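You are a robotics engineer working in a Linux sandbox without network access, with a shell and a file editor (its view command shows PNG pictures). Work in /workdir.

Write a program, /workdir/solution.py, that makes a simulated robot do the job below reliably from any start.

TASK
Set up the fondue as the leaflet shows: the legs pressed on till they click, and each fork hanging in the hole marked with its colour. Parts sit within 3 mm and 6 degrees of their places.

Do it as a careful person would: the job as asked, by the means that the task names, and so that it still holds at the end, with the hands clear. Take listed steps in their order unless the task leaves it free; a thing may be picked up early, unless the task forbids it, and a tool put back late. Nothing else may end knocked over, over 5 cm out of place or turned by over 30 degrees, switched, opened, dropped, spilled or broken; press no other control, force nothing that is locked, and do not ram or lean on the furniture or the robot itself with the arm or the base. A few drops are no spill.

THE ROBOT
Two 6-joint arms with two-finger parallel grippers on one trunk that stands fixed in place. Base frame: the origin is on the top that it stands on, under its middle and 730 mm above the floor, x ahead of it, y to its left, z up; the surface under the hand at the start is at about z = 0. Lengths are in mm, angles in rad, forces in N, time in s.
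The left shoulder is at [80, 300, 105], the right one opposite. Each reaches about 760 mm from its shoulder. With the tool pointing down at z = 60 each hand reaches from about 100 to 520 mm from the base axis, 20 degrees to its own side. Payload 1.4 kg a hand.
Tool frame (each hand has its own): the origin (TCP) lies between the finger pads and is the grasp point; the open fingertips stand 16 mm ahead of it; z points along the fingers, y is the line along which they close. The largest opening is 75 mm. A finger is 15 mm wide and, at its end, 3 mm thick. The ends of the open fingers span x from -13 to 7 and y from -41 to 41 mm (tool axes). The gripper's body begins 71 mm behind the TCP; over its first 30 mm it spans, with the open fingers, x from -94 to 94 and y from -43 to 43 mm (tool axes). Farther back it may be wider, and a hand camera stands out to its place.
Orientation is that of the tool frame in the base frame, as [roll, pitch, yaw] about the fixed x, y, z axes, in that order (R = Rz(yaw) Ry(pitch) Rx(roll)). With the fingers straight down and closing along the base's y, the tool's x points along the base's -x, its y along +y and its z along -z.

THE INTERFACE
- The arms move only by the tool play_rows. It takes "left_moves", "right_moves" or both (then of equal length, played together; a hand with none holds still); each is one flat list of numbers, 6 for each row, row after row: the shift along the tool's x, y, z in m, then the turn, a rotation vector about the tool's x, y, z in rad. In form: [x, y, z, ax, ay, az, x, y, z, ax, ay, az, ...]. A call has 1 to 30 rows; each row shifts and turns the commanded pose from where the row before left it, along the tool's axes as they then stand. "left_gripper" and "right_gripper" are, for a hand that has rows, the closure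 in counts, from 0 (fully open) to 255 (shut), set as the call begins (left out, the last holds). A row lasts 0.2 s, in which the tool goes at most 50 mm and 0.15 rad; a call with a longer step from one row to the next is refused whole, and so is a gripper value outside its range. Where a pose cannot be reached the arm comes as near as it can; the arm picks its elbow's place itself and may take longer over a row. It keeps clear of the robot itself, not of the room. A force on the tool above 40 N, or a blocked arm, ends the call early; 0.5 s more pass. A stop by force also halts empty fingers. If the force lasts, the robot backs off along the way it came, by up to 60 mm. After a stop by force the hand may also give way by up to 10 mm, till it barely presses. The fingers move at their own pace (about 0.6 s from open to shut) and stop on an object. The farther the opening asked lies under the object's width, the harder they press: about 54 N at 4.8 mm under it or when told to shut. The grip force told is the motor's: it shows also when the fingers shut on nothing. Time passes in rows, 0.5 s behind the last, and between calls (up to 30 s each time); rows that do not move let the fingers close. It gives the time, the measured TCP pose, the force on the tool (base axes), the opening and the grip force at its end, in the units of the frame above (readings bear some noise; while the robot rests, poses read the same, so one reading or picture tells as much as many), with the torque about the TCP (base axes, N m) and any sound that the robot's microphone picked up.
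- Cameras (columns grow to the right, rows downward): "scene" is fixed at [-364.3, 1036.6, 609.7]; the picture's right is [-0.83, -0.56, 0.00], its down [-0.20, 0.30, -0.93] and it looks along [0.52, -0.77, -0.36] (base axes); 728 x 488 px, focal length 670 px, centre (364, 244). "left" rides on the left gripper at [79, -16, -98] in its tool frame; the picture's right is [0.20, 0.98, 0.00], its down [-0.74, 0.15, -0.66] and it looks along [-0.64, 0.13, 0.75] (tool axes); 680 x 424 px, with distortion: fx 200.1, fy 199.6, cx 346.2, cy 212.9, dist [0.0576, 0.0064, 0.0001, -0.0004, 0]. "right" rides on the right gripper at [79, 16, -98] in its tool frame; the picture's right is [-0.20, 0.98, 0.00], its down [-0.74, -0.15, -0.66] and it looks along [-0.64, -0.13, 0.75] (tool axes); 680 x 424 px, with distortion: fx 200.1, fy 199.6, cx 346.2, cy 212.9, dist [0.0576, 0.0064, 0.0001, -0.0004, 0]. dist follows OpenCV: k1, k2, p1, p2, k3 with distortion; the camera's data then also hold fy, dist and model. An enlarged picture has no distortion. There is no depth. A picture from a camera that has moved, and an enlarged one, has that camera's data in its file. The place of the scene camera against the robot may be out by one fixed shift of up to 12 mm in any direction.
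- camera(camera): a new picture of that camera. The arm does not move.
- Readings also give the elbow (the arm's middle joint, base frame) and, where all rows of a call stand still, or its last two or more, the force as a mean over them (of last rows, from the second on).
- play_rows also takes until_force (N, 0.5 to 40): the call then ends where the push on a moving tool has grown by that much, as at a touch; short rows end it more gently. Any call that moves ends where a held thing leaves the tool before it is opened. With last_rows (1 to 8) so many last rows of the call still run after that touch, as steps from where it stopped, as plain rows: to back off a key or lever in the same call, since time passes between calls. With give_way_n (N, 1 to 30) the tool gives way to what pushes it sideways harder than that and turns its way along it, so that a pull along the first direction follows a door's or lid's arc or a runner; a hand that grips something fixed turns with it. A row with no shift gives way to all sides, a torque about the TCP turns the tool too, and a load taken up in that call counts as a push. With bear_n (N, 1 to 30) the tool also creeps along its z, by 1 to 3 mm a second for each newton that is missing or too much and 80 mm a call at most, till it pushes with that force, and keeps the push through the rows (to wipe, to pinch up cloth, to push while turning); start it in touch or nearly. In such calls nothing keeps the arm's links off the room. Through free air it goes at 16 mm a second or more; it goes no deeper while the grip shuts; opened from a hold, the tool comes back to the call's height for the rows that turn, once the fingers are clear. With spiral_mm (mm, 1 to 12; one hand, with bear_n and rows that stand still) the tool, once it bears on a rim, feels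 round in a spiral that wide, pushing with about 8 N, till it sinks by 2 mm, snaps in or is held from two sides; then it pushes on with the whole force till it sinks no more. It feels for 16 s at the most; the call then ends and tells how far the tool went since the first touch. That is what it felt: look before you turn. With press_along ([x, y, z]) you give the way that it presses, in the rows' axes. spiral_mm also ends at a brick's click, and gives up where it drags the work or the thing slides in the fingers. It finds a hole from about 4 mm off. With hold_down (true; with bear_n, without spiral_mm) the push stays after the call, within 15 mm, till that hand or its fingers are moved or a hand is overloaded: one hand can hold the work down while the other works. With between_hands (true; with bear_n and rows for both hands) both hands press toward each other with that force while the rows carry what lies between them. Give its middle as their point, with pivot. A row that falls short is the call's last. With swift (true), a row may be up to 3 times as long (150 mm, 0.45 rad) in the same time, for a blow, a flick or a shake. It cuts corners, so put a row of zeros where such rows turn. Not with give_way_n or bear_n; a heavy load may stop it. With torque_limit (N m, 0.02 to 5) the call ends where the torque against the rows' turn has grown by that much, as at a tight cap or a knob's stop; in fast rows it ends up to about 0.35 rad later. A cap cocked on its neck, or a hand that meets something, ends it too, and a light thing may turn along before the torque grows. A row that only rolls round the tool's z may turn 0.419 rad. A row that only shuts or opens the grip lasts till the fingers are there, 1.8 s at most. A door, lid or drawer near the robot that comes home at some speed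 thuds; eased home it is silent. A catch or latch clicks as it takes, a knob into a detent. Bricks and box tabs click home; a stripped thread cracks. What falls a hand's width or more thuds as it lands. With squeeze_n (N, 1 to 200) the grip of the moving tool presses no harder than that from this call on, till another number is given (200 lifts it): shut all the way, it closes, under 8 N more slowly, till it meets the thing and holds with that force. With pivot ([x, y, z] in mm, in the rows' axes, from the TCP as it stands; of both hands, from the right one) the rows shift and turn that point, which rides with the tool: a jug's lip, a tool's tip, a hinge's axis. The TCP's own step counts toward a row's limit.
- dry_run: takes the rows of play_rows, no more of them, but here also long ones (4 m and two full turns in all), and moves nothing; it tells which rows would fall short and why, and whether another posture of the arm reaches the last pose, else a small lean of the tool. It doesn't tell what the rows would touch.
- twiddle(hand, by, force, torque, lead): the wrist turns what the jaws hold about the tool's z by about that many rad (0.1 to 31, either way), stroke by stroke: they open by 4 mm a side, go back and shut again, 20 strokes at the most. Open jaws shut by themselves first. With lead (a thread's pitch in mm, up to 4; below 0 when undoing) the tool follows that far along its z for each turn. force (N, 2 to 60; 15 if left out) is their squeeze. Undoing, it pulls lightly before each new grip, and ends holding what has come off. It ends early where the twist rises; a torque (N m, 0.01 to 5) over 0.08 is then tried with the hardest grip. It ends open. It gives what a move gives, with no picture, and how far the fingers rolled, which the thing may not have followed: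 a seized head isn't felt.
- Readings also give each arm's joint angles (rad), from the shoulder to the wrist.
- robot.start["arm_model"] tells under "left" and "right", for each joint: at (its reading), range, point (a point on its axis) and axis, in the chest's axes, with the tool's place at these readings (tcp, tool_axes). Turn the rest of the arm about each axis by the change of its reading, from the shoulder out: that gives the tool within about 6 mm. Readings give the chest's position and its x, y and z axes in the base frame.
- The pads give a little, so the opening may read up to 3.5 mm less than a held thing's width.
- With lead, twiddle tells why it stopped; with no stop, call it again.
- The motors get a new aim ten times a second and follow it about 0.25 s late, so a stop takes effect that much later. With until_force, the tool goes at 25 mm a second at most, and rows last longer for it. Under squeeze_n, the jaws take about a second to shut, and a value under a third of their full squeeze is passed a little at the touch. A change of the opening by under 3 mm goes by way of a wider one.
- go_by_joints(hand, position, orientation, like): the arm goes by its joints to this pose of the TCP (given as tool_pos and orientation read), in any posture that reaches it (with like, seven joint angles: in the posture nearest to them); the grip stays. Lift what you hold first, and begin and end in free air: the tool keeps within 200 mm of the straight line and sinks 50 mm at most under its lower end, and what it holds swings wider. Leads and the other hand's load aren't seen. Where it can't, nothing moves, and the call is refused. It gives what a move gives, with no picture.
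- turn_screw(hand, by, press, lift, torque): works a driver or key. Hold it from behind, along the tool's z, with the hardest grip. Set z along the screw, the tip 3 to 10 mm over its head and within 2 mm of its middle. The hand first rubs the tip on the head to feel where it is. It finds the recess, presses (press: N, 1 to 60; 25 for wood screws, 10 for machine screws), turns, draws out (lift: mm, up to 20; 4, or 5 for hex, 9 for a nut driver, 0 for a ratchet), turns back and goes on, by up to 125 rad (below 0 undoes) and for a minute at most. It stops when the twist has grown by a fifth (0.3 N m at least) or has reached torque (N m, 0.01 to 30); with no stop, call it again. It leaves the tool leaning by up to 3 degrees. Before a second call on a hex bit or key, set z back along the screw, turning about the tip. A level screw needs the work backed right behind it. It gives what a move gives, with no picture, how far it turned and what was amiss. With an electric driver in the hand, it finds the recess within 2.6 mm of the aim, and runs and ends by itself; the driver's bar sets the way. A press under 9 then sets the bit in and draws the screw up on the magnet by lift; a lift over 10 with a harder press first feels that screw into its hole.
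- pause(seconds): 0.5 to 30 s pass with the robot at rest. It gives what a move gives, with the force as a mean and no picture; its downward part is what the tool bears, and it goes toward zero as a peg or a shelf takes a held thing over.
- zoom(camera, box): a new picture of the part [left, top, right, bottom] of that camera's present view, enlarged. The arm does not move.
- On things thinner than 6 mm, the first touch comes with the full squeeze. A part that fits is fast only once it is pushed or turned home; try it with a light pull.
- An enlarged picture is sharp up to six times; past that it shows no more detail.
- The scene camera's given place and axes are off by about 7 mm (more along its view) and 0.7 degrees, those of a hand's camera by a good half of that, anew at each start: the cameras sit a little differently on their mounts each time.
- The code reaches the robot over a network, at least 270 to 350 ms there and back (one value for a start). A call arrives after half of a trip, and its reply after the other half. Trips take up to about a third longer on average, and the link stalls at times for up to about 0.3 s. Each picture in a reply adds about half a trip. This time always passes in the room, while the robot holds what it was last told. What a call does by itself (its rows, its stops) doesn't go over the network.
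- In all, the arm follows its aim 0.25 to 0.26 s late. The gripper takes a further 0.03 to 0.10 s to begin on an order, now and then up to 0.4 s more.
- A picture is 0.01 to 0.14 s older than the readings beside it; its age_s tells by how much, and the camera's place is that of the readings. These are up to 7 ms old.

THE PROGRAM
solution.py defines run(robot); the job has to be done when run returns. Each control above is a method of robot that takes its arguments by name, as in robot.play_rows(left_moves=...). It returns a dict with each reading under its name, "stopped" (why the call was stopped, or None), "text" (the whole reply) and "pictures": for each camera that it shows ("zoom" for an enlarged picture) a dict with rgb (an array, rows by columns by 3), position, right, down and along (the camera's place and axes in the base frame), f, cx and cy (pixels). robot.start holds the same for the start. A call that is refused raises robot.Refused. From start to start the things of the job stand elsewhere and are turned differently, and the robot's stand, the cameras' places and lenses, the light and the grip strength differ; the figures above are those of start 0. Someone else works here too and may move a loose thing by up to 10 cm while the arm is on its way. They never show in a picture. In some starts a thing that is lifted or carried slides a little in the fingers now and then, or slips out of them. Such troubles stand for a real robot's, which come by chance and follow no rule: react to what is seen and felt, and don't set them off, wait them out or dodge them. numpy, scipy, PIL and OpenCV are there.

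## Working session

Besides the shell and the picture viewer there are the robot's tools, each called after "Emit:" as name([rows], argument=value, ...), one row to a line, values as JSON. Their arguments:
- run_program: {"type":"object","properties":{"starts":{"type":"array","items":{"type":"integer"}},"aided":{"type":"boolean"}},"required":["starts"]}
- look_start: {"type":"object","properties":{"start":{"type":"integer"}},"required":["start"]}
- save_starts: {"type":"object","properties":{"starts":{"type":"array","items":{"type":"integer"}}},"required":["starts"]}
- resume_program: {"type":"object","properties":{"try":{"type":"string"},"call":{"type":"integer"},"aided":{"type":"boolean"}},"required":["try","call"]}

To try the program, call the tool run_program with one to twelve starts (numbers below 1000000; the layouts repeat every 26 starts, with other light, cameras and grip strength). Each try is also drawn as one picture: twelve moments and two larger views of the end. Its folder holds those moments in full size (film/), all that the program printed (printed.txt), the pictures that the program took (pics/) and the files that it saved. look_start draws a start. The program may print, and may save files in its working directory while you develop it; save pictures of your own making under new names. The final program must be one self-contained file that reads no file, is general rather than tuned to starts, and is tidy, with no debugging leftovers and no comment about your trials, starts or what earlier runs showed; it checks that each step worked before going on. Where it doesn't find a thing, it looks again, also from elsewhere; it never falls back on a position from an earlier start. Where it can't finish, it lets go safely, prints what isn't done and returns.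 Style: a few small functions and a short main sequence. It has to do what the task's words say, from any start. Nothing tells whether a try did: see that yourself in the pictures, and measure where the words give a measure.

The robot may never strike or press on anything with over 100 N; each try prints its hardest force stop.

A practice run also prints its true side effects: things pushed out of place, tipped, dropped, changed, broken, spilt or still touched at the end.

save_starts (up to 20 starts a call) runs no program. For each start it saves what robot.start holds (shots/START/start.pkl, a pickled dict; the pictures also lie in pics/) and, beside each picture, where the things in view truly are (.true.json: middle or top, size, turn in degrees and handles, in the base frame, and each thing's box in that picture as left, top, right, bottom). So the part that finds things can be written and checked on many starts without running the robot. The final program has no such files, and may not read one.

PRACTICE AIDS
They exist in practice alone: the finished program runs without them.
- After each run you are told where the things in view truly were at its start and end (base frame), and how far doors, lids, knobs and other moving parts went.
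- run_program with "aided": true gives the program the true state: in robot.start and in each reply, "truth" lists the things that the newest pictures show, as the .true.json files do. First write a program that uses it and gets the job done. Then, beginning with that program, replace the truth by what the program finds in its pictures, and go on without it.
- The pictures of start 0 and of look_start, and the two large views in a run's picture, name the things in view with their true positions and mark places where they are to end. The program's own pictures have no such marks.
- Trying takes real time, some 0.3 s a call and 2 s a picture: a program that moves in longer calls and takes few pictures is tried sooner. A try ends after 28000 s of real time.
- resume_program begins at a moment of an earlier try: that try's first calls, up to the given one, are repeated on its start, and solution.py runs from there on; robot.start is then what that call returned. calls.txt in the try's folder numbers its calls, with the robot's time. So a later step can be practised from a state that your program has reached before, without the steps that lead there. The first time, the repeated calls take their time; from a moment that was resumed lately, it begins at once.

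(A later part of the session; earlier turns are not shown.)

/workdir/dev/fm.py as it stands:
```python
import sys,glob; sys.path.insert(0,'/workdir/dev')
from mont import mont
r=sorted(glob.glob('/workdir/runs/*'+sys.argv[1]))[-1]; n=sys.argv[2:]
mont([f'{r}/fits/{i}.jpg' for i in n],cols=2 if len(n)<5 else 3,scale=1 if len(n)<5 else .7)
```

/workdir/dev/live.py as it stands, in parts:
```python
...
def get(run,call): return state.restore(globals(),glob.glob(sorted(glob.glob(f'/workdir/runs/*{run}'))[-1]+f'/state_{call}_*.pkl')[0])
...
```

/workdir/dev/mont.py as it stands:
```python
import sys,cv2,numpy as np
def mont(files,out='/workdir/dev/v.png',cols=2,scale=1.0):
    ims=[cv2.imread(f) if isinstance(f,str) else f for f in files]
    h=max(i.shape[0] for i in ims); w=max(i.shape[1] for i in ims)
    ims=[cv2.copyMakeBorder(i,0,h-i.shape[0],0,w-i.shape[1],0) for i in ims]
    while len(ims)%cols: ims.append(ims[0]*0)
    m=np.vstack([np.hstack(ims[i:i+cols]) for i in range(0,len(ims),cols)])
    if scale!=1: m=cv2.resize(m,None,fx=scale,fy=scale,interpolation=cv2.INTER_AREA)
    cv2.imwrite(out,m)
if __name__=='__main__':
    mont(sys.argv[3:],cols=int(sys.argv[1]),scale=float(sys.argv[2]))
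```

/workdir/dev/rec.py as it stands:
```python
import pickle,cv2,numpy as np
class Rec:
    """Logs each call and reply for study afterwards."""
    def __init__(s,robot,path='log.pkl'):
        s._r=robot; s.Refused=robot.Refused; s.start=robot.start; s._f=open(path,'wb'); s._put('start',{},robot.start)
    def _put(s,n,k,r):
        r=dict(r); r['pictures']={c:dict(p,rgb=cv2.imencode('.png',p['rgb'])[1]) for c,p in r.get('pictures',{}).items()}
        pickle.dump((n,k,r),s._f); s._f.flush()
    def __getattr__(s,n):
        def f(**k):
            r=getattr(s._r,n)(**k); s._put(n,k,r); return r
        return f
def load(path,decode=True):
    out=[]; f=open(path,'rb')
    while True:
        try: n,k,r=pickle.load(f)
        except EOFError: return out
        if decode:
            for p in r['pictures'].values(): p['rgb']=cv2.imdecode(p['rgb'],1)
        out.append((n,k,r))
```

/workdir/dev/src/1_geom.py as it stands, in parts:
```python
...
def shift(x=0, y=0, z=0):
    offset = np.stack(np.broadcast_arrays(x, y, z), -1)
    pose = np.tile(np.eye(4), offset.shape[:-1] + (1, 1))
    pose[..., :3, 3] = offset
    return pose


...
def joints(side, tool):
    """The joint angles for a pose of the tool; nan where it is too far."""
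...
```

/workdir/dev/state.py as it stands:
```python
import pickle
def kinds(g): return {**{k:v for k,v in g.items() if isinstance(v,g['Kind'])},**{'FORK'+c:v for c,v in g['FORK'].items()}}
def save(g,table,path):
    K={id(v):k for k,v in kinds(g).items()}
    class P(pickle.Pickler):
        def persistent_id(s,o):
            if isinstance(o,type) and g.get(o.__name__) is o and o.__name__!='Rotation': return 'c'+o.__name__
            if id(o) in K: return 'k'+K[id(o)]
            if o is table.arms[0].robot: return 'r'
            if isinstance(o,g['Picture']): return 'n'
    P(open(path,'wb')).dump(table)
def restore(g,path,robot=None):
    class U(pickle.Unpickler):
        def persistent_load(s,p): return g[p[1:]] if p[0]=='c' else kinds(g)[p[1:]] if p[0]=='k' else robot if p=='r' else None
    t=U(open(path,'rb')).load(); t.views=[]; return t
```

View /workdir/dev/v.png

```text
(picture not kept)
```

```bash
cd /workdir; f=runs/026_start66/debug.txt; n=$(grep -n "== red fork" $f | head -1 | cut -d: -f1); sed -n "$((n-1)),$((n+60))p" $f | cut -c1-200
```

```text
#### job 11 call 543 t 988.9
== red fork
 grip right (8, 39) cost 2.39
  route 1 ends [16.7 61.3] lack 0.0
   fit 173 c552 red fork OK n115 s1.00 u0 [-0.3 -2.2  0.2 -0.1  0.  -0.  -0.1] 3.8px/mm
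  settle [ 0.2 -0.7 -0.6  0.   0.2  0.2] bias [ 1.4 -4.1  1.1 -1.9  1.4 -2.5] F [ 1.4 -1.   1.1]
   fit 174 c555 red fork OK n115 s1.00 u1 [ 0.   0.2  0.6 -0.1  0.   0.   0.1] 5.0px/mm
  settle [ 0.2  0.9 -1.5  0.1  0.3 -0. ] bias [ 0.7 -4.7  0.6 -2.4  0.8 -3.3] F [ 2.2 -3.   2.1]
   fit 175 c558 red fork OK n115 s1.00 u3 [ 1.3  0.4  0.5 -0.1 -0.   0.1  0.1] 5.1px/mm
 at grasp [ 1.4 -0.7  1.2  0.2  0.3  0.1]
 opening 13.0
   fit 176 c561 red fork OK n76 s1.00 u1 [-0.4  0.6  0.1  0.5  0.2  0.  -0. ] 4.7px/mm
  route 1 ends [16.5 15. ] lack 0.0
  settle [-0.7  1.2  0.2 -0.1  0.2  0.1] bias [ 0.9 -4.3  0.7 -3.9  1.6 -3.6] F [ 0.  -0.8 -1.2]
   fit 177 c565 ring BAD n19 s0.42 u3 [ 1.1 -2.1  0.9 -0.3 -0.2 -0.   0.1] 1.2px/mm
   fit 178 c566 ring OK n28 s0.54 u6 [ 2.6 -4.4  0.3 -0.1 -0.1 -8.2  0.1] 1.2px/mm
   fit 179 c567 red fork OK n75 s1.00 u0 [-0.1  0.3 -0.1  0.3  0.1 -0.   0.1] 4.8px/mm
 hover [ 7.4  6.6 85.8  0.6  0.2  8.2]
  settle [-0.3  0.4 -0.6  0.1  0.2 -0.2] bias [ 0.7 -4.8  0.9 -4.9  1.3 -3.2] F [-0.1  0.3  0.7]
   fit 180 c570 red fork OK n76 s1.00 u0 [-0.   0.2 -0.2  0.3  0.1 -0.   0. ] 4.8px/mm
 hover [-0.8  0.5 74.3  0.4  0.3  0.1]
 down to 66 [ 0.9 -0.6 69.  -0.5 -0.6  0.1] F [-1.1  1.   1.1]
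 felt round [ 2.6 -2.  68.7 -0.7 -0.8 -0. ] F [-1.9  1.9  0.1]
 felt round [ 6.1 -3.8 68.8 -0.9 -1.4 -0.1] F [-2.5  1.1 -2.3]
TROUBLE it sticks on the rim
== red fork
   fit 181 c576 red fork OK n75 s1.00 u0 [-0.1  0.3 -0.   0.2  0.1 -0.   0.1] 4.8px/mm
  route 0 ends [16.2 15. ] lack 2.5
  settle [-0.1  0.9  0.  -0.   0.2 -0.1] bias [ 0.4 -4.8  1.3 -6.1  1.7 -3.3] F [-1.8  0.7 -2. ]
   fit 182 c581 red fork OK n75 s1.00 u0 [-0.   0.2 -0.1  0.2  0.  -0.   0.2] 4.8px/mm
 hover [-0.3  1.2 86.   0.4  0.1  0.1]
  settle [-0.1  0.3 -0.2  0.2  0.1  0.2] bias [ 0.1 -5.1  1.6 -7.   0.9 -4.6] F [-2.3  1.1 -2.4]
   fit 183 c584 red fork OK n76 s1.00 u0 [-0.   0.2 -0.1  0.2  0.  -0.   0.1] 4.8px/mm
 hover [-0.2  0.4 74.8  0.2  0.1 -0.2]
 down to 66 [ 1.6 -2.8 68.9 -0.5 -0.8 -0.1] F [-0.2  1.3  1.1]
 felt round [ 5.9 -4.  68.7 -0.8 -1.2 -0.1] F [-0.3 -0.3  0.5]
 felt round [ 5.8 -4.3 68.7 -0.9 -1.3  0.1] F [ 0.1 -0.9  1.1]
TROUBLE it sticks on the rim
== red fork
   fit 184 c590 red fork OK n76 s1.00 u0 [-0.1  0.1 -0.2  0.2  0.1  0.   0.1] 4.8px/mm
  route 1 ends [15. 15.] lack 3.0
  settle [-0.9 -1.1  0.2  0.1  0.1  0.2] bias [ 1.7 -5.9  3.  -8.   1.7 -4.5] F [-2.5  1.6 -2.7]
   fit 185 c595 red fork OK n76 s1.00 u0 [-0.1  0.2  0.   0.2  0.   0.   0.2] 4.8px/mm
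 hover [-0.8 -0.8 86.2  0.3  0.  -0.2]
  settle [ 0.3 -0.2 -0.2  0.   0.2 -0.1] bias [ 1.8 -7.5  4.8 -9.4  2.  -4.2] F [-1.5  0.4 -3.3]
   fit 186 c598 red fork OK n76 s1.00 u0 [-0.   0.2 -0.   0.1  0.   0.   0.2] 4.8px/mm
 hover [ 0.   0.2 74.8  0.3  0.2  0.1]
 down to 66 [ 1.6 -2.2 68.8 -0.5 -0.6  0. ] F [ 0.9 -0.6  3.4]
 felt round [ 2.3 -2.4 68.7 -0.8 -0.8 -0. ] F [-0.6  1.1 -0.8]
 felt round [ 4.6 -3.1 68.4 -0.7 -1.  -0.1] F [ 0.9 -1.1  2.2]
TROUBLE it sticks on the rim
== red fork
   fit 187 c604 red fork OK n76 s1.00 u0 [-0.1  0.1 -0.2  0.2  0.1  0.   0.2] 4.7px/mm
  route 0 ends [15.5 15. ] lack 2.2
  settle [ 0.2  0.1 -1.   0.   0.   0. ] bias [ 1.5 -7.2  3.2 -8.4  1.7 -4.7] F [ 0.1  0.5 -1.5]
   fit 188 c609 red fork OK n76 s1.00 u0 [-0.1  0.2  0.   0.1  0.   0.   0.3] 4.8px/mm
 hover [ 0.2  0.1 85.   0.1  0.1 -0.1]
  settle [ 1.1 -0.6 -0.5 -0.   0.  -0.1] bias [ 1.3 -8.5  4.1 -8.1  1.8 -4.8] F [ 0.1 -1.8  0. ]
  settle [-0.2 -0.3 -0.3 -0.1 -0.  -0.1] bias [ 1.8 -8.2  3.4 -7.3  2.4 -3.5] F [-2.4  4.  -5.1]
   fit 189 c613 red fork OK n77 s1.00 u0 [-0.   0.2 -0.   0.1  0.   0.   0.3] 4.8px/mm
 hover [-0.1 -0.4 74.7  0.1  0.   0.2]
 down to 66 [ 1.  -0.5 68.6 -0.4 -0.6 -0.1] F [ 1.7 -0.6  2.5]
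```

```bash
cd /workdir; f=runs/026_start75/debug.txt; n=$(grep -n "== ring" $f | head -1 | cut -d: -f1); sed -n "$((n-1)),$((n+55))p" $f | cut -c1-200
```

```text
#### job 6 call 310 t 569.6
== ring
 grip right (6, 6) cost 1.75
  route 1 ends [29.9 35.1] lack 0.0
   fit 93 c319 ring OK n359 s0.99 u8 [ 0.3 -1.3  2.5  0.4 -0.2  0.1 -0.3] 2.6px/mm
  settle [-1.3 -0.9 -1.4 -0.   0.5  0.2] bias [-2.6  2.2 -7.   0.2  1.  -0.5] F [-4.  -4.7 -2.6]
   fit 94 c322 ring OK n378 s0.97 u6 [ 1.5  1.   0.7  0.3 -0.1 -0.2 -0.3] 3.0px/mm
  settle [ 0.3 -0.9  0.7 -0.1  0.2 -0.1] bias [-1.8  1.8 -5.5 -2.6  1.6  1. ] F [-0.5 -0.1  0.3]
   fit 95 c325 ring OK n310 s0.96 u2 [ 0.5  0.3  0.3  0.1  0.  -0.  -0.3] 2.7px/mm
 at grasp [ 0.3 -0.6 -1.1 -0.1  0.2 -0.1]
 opening 46.4
   fit 96 c328 ring OK n291 s0.97 u0 [-0.3  0.2  0.1  0.  -0.   0.  -0.2] 2.9px/mm
  route 1 ends [30.3 18.6] lack 0.0
  settle [ 3.5 -1.8 -4.8  1.1  0.6 -0.3] bias [ -3.2  -1.8  -8.   12.8 -16.1   1.3] F [-2.  -0.4 -4.4]
  settle [-0.9 -0.9 -3.6 -0.3  1.  -0.3] bias [ -3.6  -6.3  -8.7  11.8 -17.7   2.8] F [-1.7  0.4 -4.7]
   fit 97 c333 board OK n52 s0.81 u8 [-2.1  2.7 -0.6  0.3  0.3  0.1 -0.3] 2.3px/mm
   fit 98 c334 board OK n92 s0.83 u1 [ 0.2 -0.  -0.1  0.   0.1 -0.  -0.1] 1.6px/mm
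   fit 99 c334 ring OK n292 s0.97 u0 [-0.  -0.   0.   0.   0.   0.  -0.2] 2.9px/mm
 hover [ 0.4 -3.1 23.9 -0.7  0.2  0.2]
  settle [ 0.9 -1.4 -0.6  0.1  0.1 -0.1] bias [ -2.7  -7.2  -8.4  12.1 -18.5   4.3] F [ 1.6 -0.1 -3.6]
  settle [-0.2 -0.3 -1.8 -0.   0.4 -0.2] bias [ -3.1  -8.7  -9.   12.3 -19.6   5.1] F [ 1.8  0.1 -3.8]
   fit 100 c337 board OK n92 s0.83 u2 [-0.3  0.7 -0.2  0.1  0.1  0.1 -0.2] 2.3px/mm
   fit 101 c338 board OK n91 s0.82 u0 [-0.1  0.  -0.1  0.   0.  -0.  -0. ] 1.7px/mm
   fit 102 c338 ring OK n292 s0.98 u0 [-0.  -0.   0.  -0.  -0.  -0.  -0.2] 2.9px/mm
 hover [-0.6 -0.8 13.2 -0.4  0.2  0.1]
  settle [ 0.7 -1.  -0.9 -0.   0.3  0. ] bias [ -2.4 -10.4  -8.1  11.9 -20.2   5.9] F [ 1.3  0.3 -3.9]
  settle [-0.5 -1.3 -0.6 -0.   0.1 -0.1] bias [ -1.4 -10.1  -9.3  12.  -20.3   7.2] F [ 0.1 -0.8 -1.8]
  settle [-0.2 -0.1 -2.  -0.   0.3 -0.2] bias [ -1.8 -11.1 -10.5  13.  -20.9   7.8] F [ 2.7 -0.2 -1.9]
   fit 103 c342 board OK n89 s0.84 u1 [ 0.2  0.1 -0.2  0.   0.  -0.  -0.2] 2.3px/mm
   fit 104 c343 board OK n89 s0.84 u0 [-0.   0.  -0.1  0.   0.   0.  -0. ] 1.7px/mm
   fit 105 c343 ring OK n292 s0.98 u0 [-0.  -0.  -0.  -0.  -0.   0.  -0.2] 2.9px/mm
 hover [-0.7 -0.2 13.2 -0.2  0.2  0.2]
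 down to 6 [-2.5 -0.3  4.  -0.3  0.7  0.4] F [ 0.8  0.  -3.4]
 down to 0 [-1.6 -1.7  2.7 -0.1 -0.2  0.3] F [-2.1 -0.5 -1.8]
 felt round [-1.4 -1.6  2.8  0.1 -0.2  0.2] F [-1.5 -0.5 -1.2]
 felt round [-2.1 -0.9  2.9 -0.1 -0.1  0.4] F [-0.7 -1.9 -0.9]
TROUBLE it sticks on the rim
== ring
   fit 106 c350 ring OK n292 s0.96 u1 [-0.  -0.  -0.  -0.1  0.1  0.  -0.3] 2.9px/mm
  route 0 ends [18.9 18.7] lack 0.7
  settle [ 1.5  0.   0.1  0.   0.  -0. ] bias [ -1.6 -13.   -8.4  12.5 -21.1   8. ] F [-2.1  0.5 -4.6]
   fit 107 c354 board OK n96 s0.81 u1 [ 0.  -0.2 -0.3  0.   0.  -0.  -0.1] 2.2px/mm
   fit 108 c355 board OK n94 s0.81 u0 [-0.  0. -0.  0. -0. -0. -0.] 1.6px/mm
   fit 109 c355 ring OK n292 s0.96 u0 [-0.  -0.  -0.  -0.   0.   0.  -0.2] 2.9px/mm
 hover [ 1.3  0.5 26.4 -0.1  0.   0. ]
  settle [-0.8 -0.7 -0.8 -0.1  0.1  0. ] bias [ -0.9 -12.6  -9.8  12.8 -20.5   8.7] F [ 1.5 -0.5 -3.3]
  settle [-0.4  0.6  0.2  0.  -0.   0. ] bias [ -1.6 -12.2 -10.   12.7 -20.7   7.9] F [-2.3  0.5 -4.8]
   fit 110 c358 board OK n93 s0.82 u3 [-0.5  1.   0.   0.2  0.1  0.  -0.1] 2.3px/mm
   fit 111 c359 board OK n92 s0.82 u0 [ 0.   0.  -0.1  0.   0.   0.  -0. ] 1.8px/mm
   fit 112 c359 ring OK n292 s0.97 u0 [-0.  -0.  -0.  -0.   0.  -0.  -0.2] 2.9px/mm
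 hover [-0.3  0.3 15.  -0.2 -0.1 -0.1]
 down to 6 [ 1.4  0.1 12.9  0.1 -1.1 -0. ] F [ 2.  -0.6  2.5]
 felt round [ 0.9  0.8 13.3  0.7 -0.9 -0.3] F [-1.1 -0.2 -0.6]
 felt round [ 0.5  0.9 12.5  1.1 -0.8 -0.4] F [ 0.5 -0.7  2.9]
TROUBLE it sticks on the rim
== ring
   fit 113 c365 ring OK n290 s0.78 u9 [ 0.2  0.2 -0.1 -0.3  0.4  0.2  0.1] 2.9px/mm
```

```bash
cd /workdir; python3 dev/fm.py 026_start66 177 178 179 180; cp dev/v.png dev/v1.png; for s in 59 60; do f=runs/026_start$s/debug.txt; n=$(grep -n "TROUBLE the ring is not" $f | head -1 | cut -d: -f1); sed -n "$((n-14)),$((n+22))p" $f | cut -c1-220; echo; done
```

```text
  route 3 ends [12.8 66.3] lack 5.0
  route 0 ends [69.6 61.4] lack 0.0
   fit 135 c441 green fork OK n109 s1.00 u4 [ 2.9  0.3  2.5 -0.1 -0.2  0.   0.2] 4.6px/mm
  settle [ 0.6 -0.4  1.8  0.3 -0.1 -0.1] bias [-1.6 -7.8  2.  -0.4 -2.1  1.7] F [ 2.2 -3.8  2.7]
   fit 136 c444 green fork OK n115 s0.99 u3 [ 0.5 -0.1  2.2 -0.2 -0.2  0.   0.1] 4.6px/mm
  settle [ 0.8  0.3  0.6  0.2 -0.1  0. ] bias [-2.5 -7.5  1.9  0.2 -3.7  0.8] F [-0.6  0.2 -1.4]
   fit 137 c447 green fork OK n104 s1.00 u1 [ 0.2  0.4 -0.2 -0.1  0.1  0.1  0. ] 4.8px/mm
 at grasp [-1.5  0.1 -0.7  0.2 -0.2  0.1]
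 opening 12.9
   fit 138 c450 green fork OK n81 s0.99 u2 [ 0.6 -0.1 -0.4  0.4  0.7 -0.   0.4] 4.5px/mm
  route 2 ends [18.7 15. ] lack 0.0
  settle [-0.1  1.2 -0.5  0.1  0.3  0.2] bias [-6.6 -7.8  2.1 -1.  -5.7 -3.1] F [1.3 0.2 1. ]
   fit 139 c455 ring BAD n63 s0.41 u3 [ 1.3  2.  -0.4  0.2 -0.1  0.1 -0.1] 2.2px/mm
   fit 140 c456 ring BAD n59 s0.39 u0 [ 0.7  2.  -0.2  0.   0.  -0.4 -0.1] 1.8px/mm
TROUBLE the ring is not where it was
== green fork
  route 2 ends [15.3 75.3] lack 0.0
  route 1 ends [77.8 76.5] lack 0.0
spot board [256.2 104.9  -0.3] 7 ++
   fit 141 c467 green fork OK n82 s0.99 u1 [-0.4  0.  -0.1  0.2  0.3 -0.   0.2] 4.7px/mm
  route 1 ends [76.3 15. ] lack 0.0
  settle [ 0.8 -0.   0.9  0.  -0.2 -0. ] bias [-7.6 -8.1  3.  -0.5 -6.4 -3.9] F [ 0.  -1.4 -0.2]
   fit 142 c472 ring BAD n58 s0.38 u2 [ 2.2  0.9  0.7 -0.1  0.5 -1.2 -0.1] 1.9px/mm
   fit 143 c473 ring BAD n59 s0.36 u0 [ 2.6  0.7 -0.1 -0.1 -0.  -1.3 -0.1] 1.7px/mm
TROUBLE the ring is not where it was
== green fork
  route 2 ends [16.1 50.8] lack 1.5
  route 1 ends [53.  38.3] lack 0.0
  route 2 ends [53.  38.3] lack 0.0
spot board [255.3 105.6   0.3] 7 ++
   fit 144 c485 green fork OK n81 s0.99 u0 [-0.3  0.1 -0.1  0.1  0.3  0.   0.3] 4.6px/mm
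  route 1 ends [35.6 15. ] lack 2.8
  settle [-1.1 -0.1  0.   0.3 -0.2  0.2] bias [-7.5 -6.1  1.7  0.1 -7.7 -4.8] F [-0.1  1.  -1. ]
   fit 145 c489 ring BAD n57 s0.37 u0 [ 0.1 -0.1  0.   0.1 -0.1 -0.2 -0.1] 2.1px/mm
   fit 146 c490 ring BAD n53 s0.30 u0 [ 0.3 -0.2 -0.  -0.  -0.  -0.2 -0. ] 1.7px/mm
TROUBLE the ring is not where it was
== green fork

  route 1 ends [17.8 61.3] lack 0.3
   fit 161 c517 yellow fork OK n99 s1.00 u0 [ 0.1 -1.3  0.3 -0.1 -0.   0.  -0.1] 3.9px/mm
  settle [-1.   0.3 -0.2 -0.2 -0.1  0.2] bias [ 3.7 -4.6  2.1 -2.5  6.2  1.5] F [-0.6  2.2 -2.4]
   fit 162 c520 yellow fork OK n102 s1.00 u0 [ 0.1 -0.4  0.  -0.  -0.  -0.  -0.2] 5.0px/mm
  settle [ 0.7  0.   0.6  0.1 -0.1 -0. ] bias [ 3.  -4.5  2.5 -2.5  5.8  1. ] F [ 0.2 -2.2  1.9]
   fit 163 c523 yellow fork OK n103 s1.00 u0 [ 0.4  0.3 -0.2  0.  -0.   0.  -0.2] 4.9px/mm
 at grasp [-0.7  0.1 -0.5  0.1 -0.1 -0. ]
 opening 12.9
   fit 164 c526 yellow fork OK n79 s1.00 u1 [ 0.4 -0.3 -0.4  0.2  0.4  0.  -0. ] 4.5px/mm
  route 2 ends [13.3 15. ] lack 0.0
  route 3 ends [13.3 15. ] lack 0.0
  settle [-1.4  0.5  0.5  0.   0.2  0. ] bias [ 3.4 -4.   3.1 -4.4  6.   1.1] F [-0.8 -0.3 -0.1]
   fit 165 c532 ring BAD n21 s0.48 u1 [ 1.6 -0.4  0.6 -0.1 -0.3  0.   0.1] 1.2px/mm
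   fit 166 c533 ring BAD n24 s0.42 u0 [ 2.3 -0.6  0.1 -0.  -0.  -0.2  0. ] 1.2px/mm
TROUBLE the ring is not where it was
== yellow fork
  route 1 ends [15.7 69. ] lack 2.6
  route 2 ends [69.3 34.3] lack 0.0
  route 3 ends [69.3 34.3] lack 0.0
spot board [270.2 113.4  -0.6] 1 ++
   fit 167 c546 yellow fork OK n79 s0.94 u1 [-0.4  0.1 -0.   0.2  0.3  0.  -0.5] 4.7px/mm
  route 3 ends [31. 15.] lack 0.0
  route 4 ends [31. 15.] lack 0.0
   !! c550 left hand out of reach, approached as far as the arm can row 12 (row 12: the arm can't take that pose from this posture; short by 7.0 mm and 0.017 rad)
  SHORT False None
TROUBLE the arm cannot get there
== yellow fork
   !! c552 left hand out of reach, approached as far as the arm can row 10 (row 10: the arm can't take that pose from this posture; short by 16.0 mm and 0.087 rad)
  SHORT False None
TROUBLE the arm cannot get there
== yellow fork
   !! c554 left hand out of reach, approached as far as the arm can row 6 (row 6: the arm is stretched; short by 11.0 mm and 0.035 rad)
  SHORT False None
TROUBLE the arm cannot get there
== yellow fork
   !! c556 left hand out of reach, approached as far as the arm can row 5 (row 5: the arm is stretched; short by 10.0 mm and 0.035 rad)
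  SHORT False None
```

View /workdir/dev/v1.png

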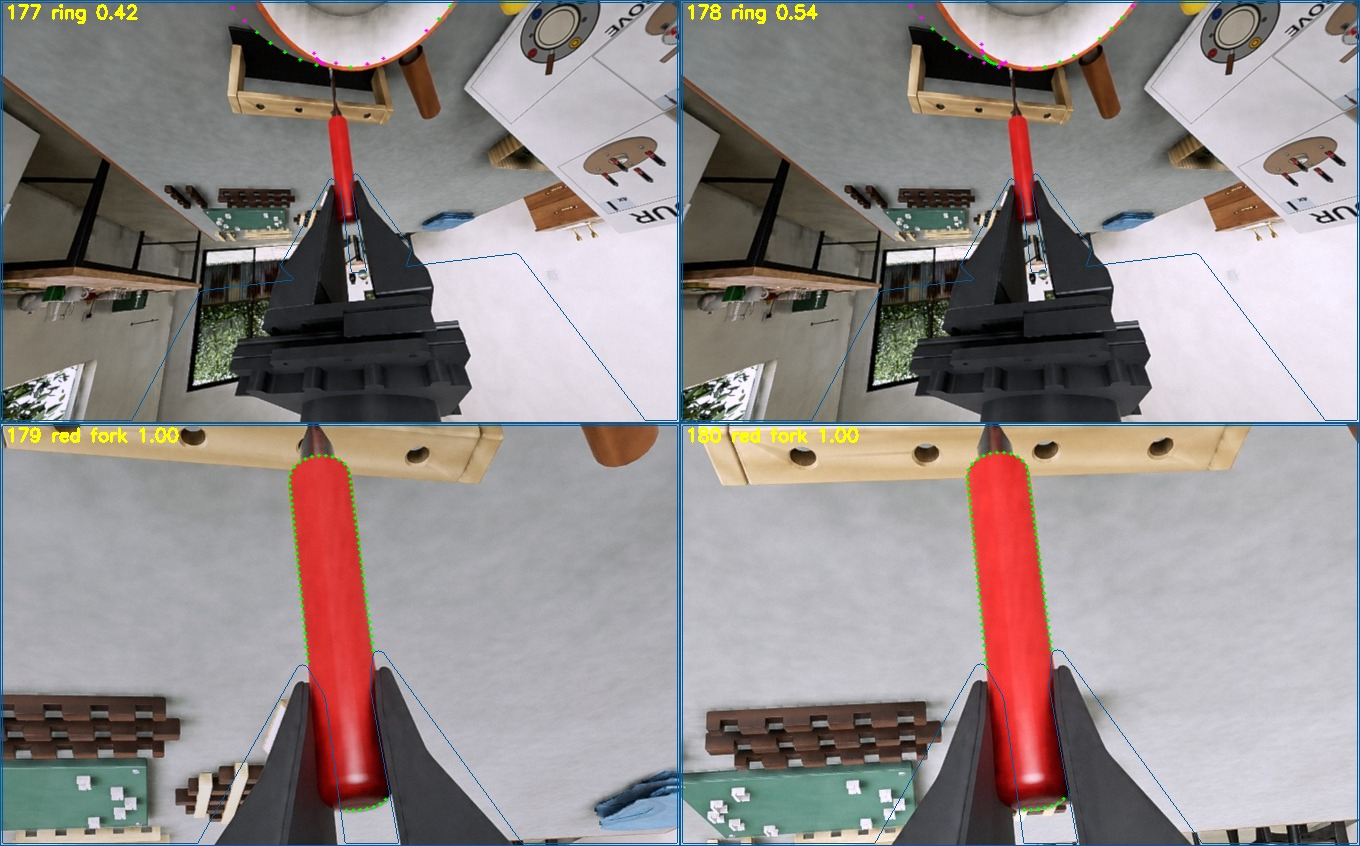

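```bash
cd /workdir; python3 dev/fm.py 026_start59 139 145 $(grep "ring \(OK\|BAD\)" runs/026_start59/debug.txt | awk '$2>120 && $2<135{print $2}' | head -4); cat > dev/t16.py <<'E'
from live import *
from rec import load
L=load('/workdir/runs/026_start60/log.pkl',False)
np.set_printoptions(precision=2)
for c in range(540,560):
    n,k,r=L[c]
    if 'left_tool_pos' in r:
        tool=shift(*r['left_tool_pos']); tool[:3,:3]=Rotation.from_euler('xyz',r['left_orientation']).as_matrix()
        print(c,n,len(k.get('left_moves',[]))//6,r['left_tool_pos'],joints('left',tool),r['left_joint angles'], {a:b for a,b in k.items() if 'moves' not in a} if n=='go_by_joints' else '')
    else: print(c,n,len(k.get('left_moves',[]))//6,r['text'][:300] if n=='dry_run' else '')
E
cd dev; python3 t16.py
```

```text
540 dry_run 25 left hand would fall short: row 12, 13, 14, 15, 16, 17, 18, 19, 20, 21, 22, 23, 24 (row 12: the arm can't take that pose from this posture; short by 7.0 mm and 0.035 rad; another posture of the arm reaches the last pose)
541 dry_run 24 every row is in reach
542 play_rows 30 [188.5, 233.9, 313.8] [-1.19 -0.77  1.67  1.45 -0.58  0.09] [1.192, -0.773, 0.0, 1.674, 1.452, 2.155, -0.084] 
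543 play_rows 30 [163.7, 132.2, 254.7] [-0.79 -0.59  1.8   1.46  0.01 -1.61] [0.787, -0.586, 0.0, 1.796, 1.461, 1.564, 1.606] 
544 play_rows 3 [185.4, 121.9, 254.3] [-0.72 -0.51  1.77  1.46  0.05 -1.75] [0.716, -0.504, 0.0, 1.763, 1.461, 1.518, 1.749] 
545 zoom 0 
546 zoom 0 
547 dry_run 17 left hand would fall short: row 10 (row 10: joint 4 at its end (1 is at the shoulder); short by 7.0 mm and 0.052 rad; another posture of the arm reaches the last pose)
548 dry_run 22 every row is in reach
549 play_rows 30 [101.1, 297.7, 494.1] [ 2.95 -0.12  1.4   3.6   0.12  2.8 ] [0.188, -1.014, 0.0, 1.255, 1.169, 1.693, 0.342] 
550 play_rows 30 [210.8, 263.7, 477.5] [ 3.14 -0.39  1.31  3.69 -0.19  3.05] [0.024, -0.719, 0.0, 1.257, 1.134, 1.398, 0.093] 
551 play_rows 3 [210.8, 263.7, 477.3] [-3.14 -0.39  1.31  3.69 -0.2   3.05] [0.012, -0.719, 0.0, 1.257, 1.134, 1.386, 0.093] 
552 play_rows 30 [195.1, 288.9, 657.2] [ 3.1  -0.01  0.61  4.46 -0.22 -2.35] [0.044, -0.288, 0.0, 0.332, 1.189, 1.353, -0.796] 
553 play_rows 3 [195.0, 289.4, 657.3] [ 3.1  -0.01  0.61  4.46 -0.21 -2.35] [0.044, -0.288, 0.0, 0.332, 1.189, 1.356, -0.796] 
554 play_rows 26 [120.9, 310.4, 789.9] [ 3.12 -0.01  0.59  5.12 -0.1  -2.46] [0.024, -0.209, 0.0, 0.183, 0.609, 1.477, -0.682] 
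555 play_rows 3 [121.0, 310.3, 789.9] [ 3.12 -0.01  0.59  5.12 -0.1  -2.46] [0.024, -0.209, 0.0, 0.185, 0.609, 1.477, -0.682] 
556 play_rows 30 [7.7, 343.3, 841.7] [ 3.07 -0.01  0.6   5.64  0.08 -2.49] [0.073, -0.204, 0.0, 0.166, 0.091, 1.648, -0.651] 
557 play_rows 3 [5.6, 343.5, 841.9] [ 3.07 -0.01  0.6   5.65  0.08 -2.49] [0.073, -0.204, 0.0, 0.162, 0.091, 1.648, -0.651] 
558 play_rows 30 [-222.3, 464.3, 625.5] [ 2.95 -0.03  0.63  1.02  0.5  -2.37] [0.192, -0.155, 0.0, 0.066, -1.534, 2.073, -0.773] 
559 go_by_joints 0 [-137.8, 557.0, 614.3] [ 2.58 -0.03  0.63  1.03  0.49 -2.06] [0.559, -0.155, 0.0, 0.073, -1.543, 2.065, -1.079] {'hand': 'left', 'position': [-134.53430211905365, 558.1419356388466, 615.9996534857842], 'like': [0.192, -0.155, 0.0, 0.066, -1.534, 2.073, -0.773], 'orientation': [-1.616915410214339, -0.5101899502619403, 0.5228815728699577]}
```

View /workdir/dev/v.png

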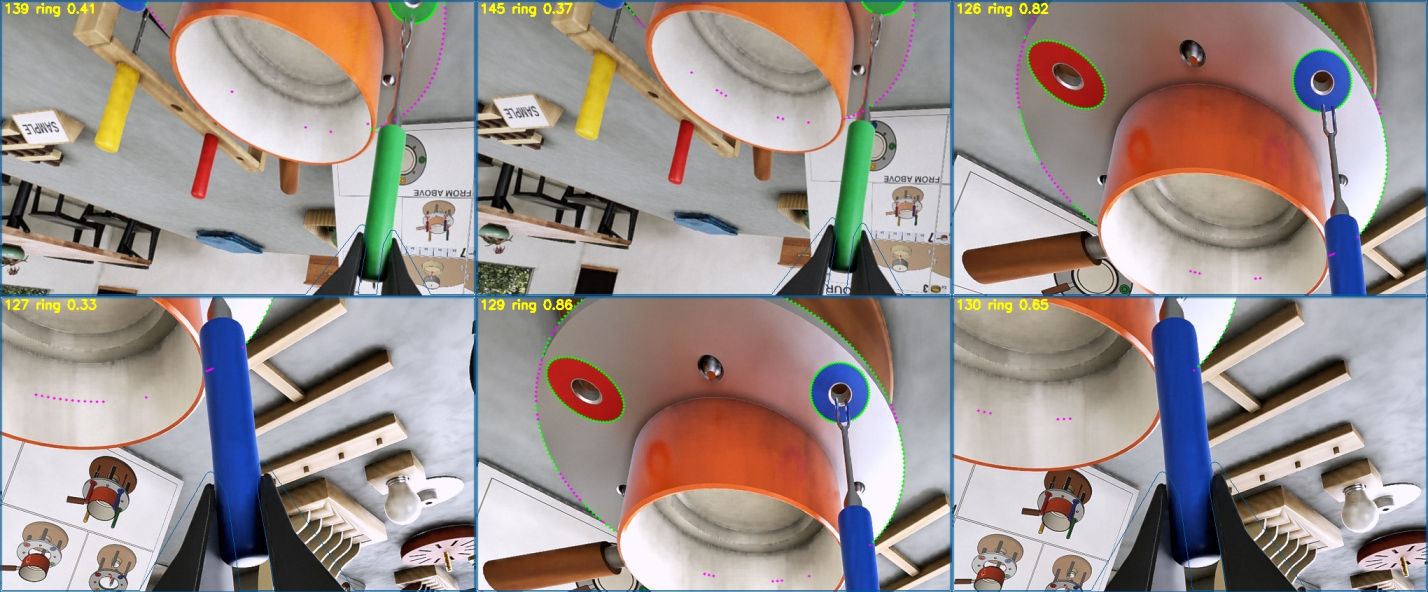

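```bash
cd /workdir; for s in 53 59 61 64 75; do f=runs/026_start$s/debug.txt; echo "--- $s"; awk '/^== /{name=$2} {a[NR]=$0} /^ opening/{o=NR} /TROUBLE it (sticks|does not)/{ if(name=="leg" && o!=done){done=o; for(i=o;i<=NR;i++) if (a[i]!~/route|board OK/) print substr(a[i],1,130); print ""}}' $f | head -34; done
```

```text
--- 53
 opening 13.3
   fit 43 c190 leg OK n61 s0.95 u3 [ 1.6  0.5 -0.3  0.2 -0.6 -0.  -0.6] 5.1px/mm
  settle [-0.1 -1.1 -0.1 -0.1  0.  -0.1] bias [ 0.5 -1.  -5.   2.8 -0.6  5.1] F [-0.5 -0.2 -2.3]
   fit 46 c196 leg OK n61 s0.97 u3 [ 0.3 -0.2 -0.3 -0.1 -0.1 -0.  -0.2] 5.4px/mm
 hover [-0.3 -1.2 26.7  0.1 -0.3  0.2]
  settle [ 0.1 -0.8  0.6  0.1 -0.1  0.4] bias [ 1.2 -0.9 -4.3  2.7 -1.   3.9] F [-1.6  2.  -0.8]
   fit 49 c199 leg OK n62 s0.90 u0 [ 0.1 -0.  -0.2  0.  -0.  -0.  -0. ] 5.3px/mm
 hover [ 1.1 -1.  16.4  0.1 -0.3 -0.4]
  settle [ 1.  -1.  -0.1  0.1 -0.   0.1] bias [ 1.1 -2.2 -3.3  3.4 -1.5  3.4] F [ 2.8 -2.3  0.8]
  settle [-0.6  1.   0.2  0.1  0.3  0.1] bias [ 0.3 -2.4 -3.   1.6 -2.1  2.3] F [ 2.7 -2.7  1. ]
  settle [-0.1  0.9  0.1  0.2  0.  -0. ] bias [-1.3 -1.7 -3.4  1.3 -3.4  1. ] F [ 0.4  0.7 -0.6]
   fit 52 c204 leg OK n63 s0.89 u0 [ 0.2  0.  -0.1 -0.  -0.  -0.   0. ] 5.3px/mm
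 hover [-0.6  0.2 15.9 -0.1 -0.1  0.1]
 down to 7 [ 2.8  0.7 10.3  0.2 -0.8  0.1] F [0.2 0.8 3.3]
 felt round [ 2.9  0.8 10.3  0.2 -1.   0.3] F [-1.9  0.9  2.5]
 felt round [ 2.5  0.5 10.2  0.3 -0.8 -0.1] F [-0.3 -0.2  3.6]
TROUBLE it sticks on the rim

--- 59
 opening 13.3
   fit 72 c265 leg OK n63 s0.97 u2 [ 0.8 -0.2 -0.  -0.2 -0.5  0.   0.2] 4.9px/mm
  settle [ 1.6  0.1  2.1  0.  -0.3  0. ] bias [-1.8 -6.6  1.8 -2.2 -0.2  1.2] F [-0.2  0.1 -0.8]
   fit 75 c270 leg OK n63 s0.97 u0 [-0.1  0.1  0.1  0.1 -0.   0.   0.3] 5.1px/mm
 hover [-0.1  0.7 29.7  0.1 -0.3 -0.1]
  settle [-0.2  0.4  0.4  0.2 -0.1  0. ] bias [-2.4 -5.7  1.3 -2.1 -1.3  0.6] F [ 0.6  1.2 -0.1]
   fit 78 c273 leg OK n63 s0.97 u0 [-0.1  0.   0.1  0.1 -0.   0.   0.3] 5.1px/mm
 hover [-0.4 -0.  16.4 -0.1 -0.2 -0.1]
 down to 7 [ 2.7  0.2 13.   0.1 -1.1 -0.2] F [-0.1  0.5  3.2]
 felt round [ 3.9  0.5 12.8  0.1 -1.2 -0.1] F [-0.4  0.6  2.5]
 felt round [ 4.2  0.9 12.8  0.4 -1.  -0.1] F [-0.2  0.2  3. ]
TROUBLE it sticks on the rim

--- 61
 opening 13.4
   fit 46 c221 leg OK n60 s0.95 u4 [ 1.7  0.4 -0.4  0.1 -0.5 -0.  -0.8] 5.1px/mm
  settle [-1.1  0.3 -0.4 -0.1  0.2 -0.3] bias [-0.6 -0.5 -1.9 -1.  -0.7  2. ] F [0.8 0.  0.4]
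   fit 49 c226 leg OK n61 s0.95 u3 [ 0.3 -0.2 -0.3 -0.  -0.2 -0.  -0.2] 5.5px/mm
 hover [-2.7 -1.  26.3 -0.  -0.1  0.3]
  settle [ 1.  -0.9  0.9  0.  -0.2 -0.1] bias [-1.1 -0.6 -0.6 -0.9 -0.7  2.3] F [-1.6  0.3 -0.3]
  settle [-0.2 -0.2 -0.5  0.1  0.2  0.2] bias [-0.9 -1.6 -0.4 -1.  -1.1  1.4] F [ 1.5 -1.9  0.9]
   fit 52 c230 leg OK n60 s0.97 u1 [ 0.2 -0.  -0.2  0.1 -0.1 -0.  -0.2] 5.5px/mm
 hover [ 0.1 -0.7 15.1  0.  -0.1 -0.3]
 down to 7 [ 2.9 -0.  11.7  0.4 -1.  -0.4] F [1.8 0.4 5.3]
 felt round [ 2.9  1.1 11.9  0.2 -1.  -0.2] F [-1.8  0.9  2.8]
 felt round [ 3.1  0.9 11.9  0.1 -1.  -0.3] F [-1.2  1.3  3.3]
TROUBLE it sticks on the rim

 opening 13.4
   fit 66 c272 leg OK n61 s0.95 u3 [ 1.2  0.4 -0.3  0.  -0.5 -0.  -0.7] 5.1px/mm
  settle [-0.1  0.5 -1.  -0.1  0.1  0. ] bias [-0.7 -1.9 -1.8 -0.3 -0.6  0.2] F [ 1.7 -1.7  0.4]
   fit 69 c278 leg OK n62 s0.95 u2 [ 0.3 -0.1 -0.2  0.  -0.2  0.   0. ] 5.5px/mm
 hover [-0.   0.3 24.5  0.2  0.1  0.1]
  settle [-0.5  1.3 -0.8 -0.   0.2  0. ] bias [-0.8 -1.5 -3.2 -0.5 -0.6  0. ] F [ 0.   2.1 -0.7]
  settle [-0.1 -0.3 -0.6 -0.  -0.   0. ] bias [-0.5 -1.8 -3.5  0.2 -0.4  0.3] F [ 0.1 -0.5 -0.4]
   fit 72 c282 leg OK n61 s0.95 u0 [ 0.1 -0.   0.  -0.  -0.1  0.   0.2] 5.6px/mm
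 hover [ 0.1 -0.6 15.3 -0.  -0.  -0. ]
 down to 7 [ 3.9 -0.1 11.   0.1 -0.9 -0.1] F [ 1.4 -3.4  4. ]
 felt round [ 3.9 -0.3 10.9  0.  -1.1 -0.2] F [-0.8  2.6  0.3]
 felt round [ 3.7  0.5 10.8 -0.  -1.2  0.1] F [-2.4  1.6  0.5]
TROUBLE it sticks on the rim

--- 64
 opening 13.3
   fit 45 c192 leg OK n61 s0.95 u4 [ 0.2  0.5 -0.2  0.   0.5 -0.  -0.8] 5.1px/mm
  settle [-0.5  0.   0.5 -0.1 -0.   0.3] bias [ 0.7 -0.7 -0.7  0.4 -0.6 -1.5] F [-0.1  0.9 -1.7]
   fit 48 c198 leg OK n61 s0.80 u3 [ 0.2 -0.2 -0.1 -0.1 -0.3  0.   0.2] 5.3px/mm
 hover [-2.1 -0.8 27.5  0.2 -0.4 -0.2]
  settle [-0.2  0.3  0.2 -0.1  0.1  0. ] bias [ 0.8 -0.6 -0.5 -0.2 -0.1 -1.4] F [-0.9  0.4 -1.5]
   fit 51 c201 leg OK n61 s0.85 u1 [ 0.1 -0.1 -0.  -0.  -0.1  0.   0.2] 5.4px/mm
 hover [-0.3 -0.  16.2  0.2 -0.2 -0.1]
 down to 7 [ 2.1  0.3 10.9  0.4 -0.9 -0.2] F [ 0.3 -0.2  4.7]
 felt round [ 2.2  0.4 10.9  0.1 -0.8 -0.1] F [ 0.8 -1.5  4.8]
 felt round [ 2.2  0.3 10.9  0.4 -0.9 -0.1] F [-2.7  2.   2.9]
TROUBLE it sticks on the rim

--- 75
 opening 13.2
   fit 33 c151 leg OK n65 s0.63 u1 [ 0.1  1.   0.1  0.3  0.2 -0.  -0.2] 4.8px/mm
  settle [-0.1  0.3  0.6 -0.2  0.2  0. ] bias [-0.4 -0.2 -6.   0.3  2.1  1.1] F [0.2 1.2 0.2]
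   fit 36 c156 leg OK n66 s0.65 u0 [ 0.1  0.   0.   0.1  0.   0.  -0.1] 4.9px/mm
 hover [ 0.2 -1.2 28.  -0.1  0.3 -0.2]
  settle [ 0.2 -0.7  1.5 -0.  -0.1 -0.1] bias [ 0.2  0.6 -5.2 -1.   2.4  2.1] F [-0.4 -0.2 -0.1]
   fit 39 c159 leg OK n66 s0.71 u0 [ 0.2  0.5 -0.1  0.5 -0.2  0.   0. ] 5.0px/mm
 hover [ 0.9  0.3 17.7  0.5 -0.2  0. ]
  settle [-0.6  0.4 -0.4  0.1 -0.   0.2] bias [-0.4  1.  -6.1 -0.4  1.8  0.5] F [ 0.8  0.2 -0.3]
   fit 42 c162 leg OK n66 s0.67 u0 [-0.1 -0.2 -0.1 -0.1  0.  -0.  -0. ] 5.1px/mm
 hover [-0.5 -0.5 15.6 -0.2 -0.2 -0.2]
 down to 7 [0.3 3.4 6.9 0.4 0.  0.2] F [1.4 1.7 0.7]
 press 8 [ 0.7  2.2  6.2  0.4 -0.1  0. ] F [-1.1  0.4 10.8] 
 press 13 [ 1.2  2.   6.   0.6 -0.2 -0. ] F [ 0.2  0.6 16.6] 
 press 18 [ 0.6  0.1  4.7  0.2 -0.2  0.1] F [ 0.3  0.4 21. ] 
 press 23 [ 0.4 -2.8  0.7 -0.6  0.1 -0. ] F [ 0.4  0.4 24.4] 
 press 28 [-0.2 -4.   0.2 -0.9 -0.1  0.1] F [-1.4 -0.5 30.2] 
TROUBLE it does not click
```

```bash
cd /workdir; f=runs/026_start75/debug.txt; n=$(grep -n "fit 33 " $f | head -1 | cut -d: -f1); sed -n "$((n-6)),$((n+50))p" $f | grep -v "route\|settle" | cut -c1-130; python3 dev/fm.py 026_start75 32 33 40 42 43 46
```

```text
   fit 32 c148 leg OK n85 s0.91 u4 [ 0.2 -0.7 -1.9 -0.3  0.2 -0.1 -0.4] 5.3px/mm
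 at grasp [-0.  -0.1 -1.  -0.  -0.3 -0. ]
 opening 13.2
   fit 33 c151 leg OK n65 s0.63 u1 [ 0.1  1.   0.1  0.3  0.2 -0.  -0.2] 4.8px/mm
   fit 34 c155 board OK n121 s0.76 u2 [ 0.5  0.7 -0.8  0.  -0.   0.3 -0.1] 1.8px/mm
   fit 35 c156 board OK n60 s0.73 u2 [ 0.1  0.2  0.1 -0.1  0.  -0.1 -0.2] 4.4px/mm
   fit 36 c156 leg OK n66 s0.65 u0 [ 0.1  0.   0.   0.1  0.   0.  -0.1] 4.9px/mm
 hover [ 0.2 -1.2 28.  -0.1  0.3 -0.2]
   fit 37 c158 board OK n106 s0.83 u3 [ 0.3  0.  -0.5  0.1 -0.  -0.  -0.1] 1.9px/mm
   fit 38 c159 board OK n44 s0.68 u4 [-0.2  0.2  0.1  0.  -0.   0.1  0.5] 4.5px/mm
   fit 39 c159 leg OK n66 s0.71 u0 [ 0.2  0.5 -0.1  0.5 -0.2  0.   0. ] 5.0px/mm
 hover [ 0.9  0.3 17.7  0.5 -0.2  0. ]
   fit 40 c161 board OK n105 s0.82 u6 [-0.1  0.4 -0.4  0.2  0.   0.  -0. ] 1.9px/mm
   fit 41 c162 board OK n37 s0.68 u1 [ 0.   0.1  0.1  0.1 -0.   0.   0.2] 4.6px/mm
   fit 42 c162 leg OK n66 s0.67 u0 [-0.1 -0.2 -0.1 -0.1  0.  -0.  -0. ] 5.1px/mm
 hover [-0.5 -0.5 15.6 -0.2 -0.2 -0.2]
 down to 7 [0.3 3.4 6.9 0.4 0.  0.2] F [1.4 1.7 0.7]
 press 8 [ 0.7  2.2  6.2  0.4 -0.1  0. ] F [-1.1  0.4 10.8] 
 press 13 [ 1.2  2.   6.   0.6 -0.2 -0. ] F [ 0.2  0.6 16.6] 
 press 18 [ 0.6  0.1  4.7  0.2 -0.2  0.1] F [ 0.3  0.4 21. ] 
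 press 23 [ 0.4 -2.8  0.7 -0.6  0.1 -0. ] F [ 0.4  0.4 24.4] 
 press 28 [-0.2 -4.   0.2 -0.9 -0.1  0.1] F [-1.4 -0.5 30.2] 
TROUBLE it does not click
== leg
   fit 43 c172 leg OK n66 s0.67 u0 [ 0.1 -0.   0.1 -0.1 -0.  -0.   0. ] 5.1px/mm
   fit 44 c176 board OK n120 s0.78 u2 [ 0.7 -0.7 -0.2 -0.  -0.1 -0.   0.1] 1.8px/mm
   fit 45 c177 board OK n54 s0.63 u3 [-0.1  0.2  0.2 -0.  -0.   0.1  0.5] 4.6px/mm
   fit 46 c177 leg OK n66 s0.68 u0 [ 0.  -0.   0.  -0.  -0.   0.   0.1] 5.1px/mm
 hover [ 0.5  0.  26.6 -0.4  0.   0.2]
   fit 47 c179 board OK n105 s0.82 u2 [-0.2  0.4 -0.3  0.2  0.1 -0.   0.1] 1.9px/mm
   fit 48 c180 board OK n36 s0.69 u5 [-0.2  0.2  0.1  0.  -0.1  0.1  0.3] 4.6px/mm
   fit 49 c180 leg OK n66 s0.67 u0 [ 0. -0. -0.  0. -0. -0. -0.] 5.1px/mm
 hover [-0.1 -0.4 16.  -0.3 -0.1 -0.2]
 down to 7 [ 0.3 -0.8  4.5 -0.1  0.1  0.2] F [ 0.   0.9 -0.7]
   !! c182 heard snap
 press 8 [-0.3 -2.1 -5.8 -0.8  0.3  0.2] F [-2.7 -0.3  1.8] snap
   fit 50 c187 board OK n93 s0.85 u3 [ 0.7 -0.7 -0.5  0.1  0.1 -0.2  0.1] 1.9px/mm
   fit 51 c188 board OK n20 s1.00 u1 [-0.   0.1  0.1  0.1  0.  -0.   0.1] 3.9px/mm
   fit 52 c188 leg OK n107 s0.98 u1 [-1.2  0.3  1.  -0.1 -0.2  0.   0.1] 4.9px/mm
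 check True [-1.1  0.4  0.9 -0.1 -0.1 -0. ]
#### job 3 call 189 t 341.4
== leg
 grip left (7, 45) cost 1.80
   fit 53 c200 leg OK n82 s0.78 u1 [-0.2  1.1 -0.2  0.1  0.6  0.   0.1] 4.4px/mm
```

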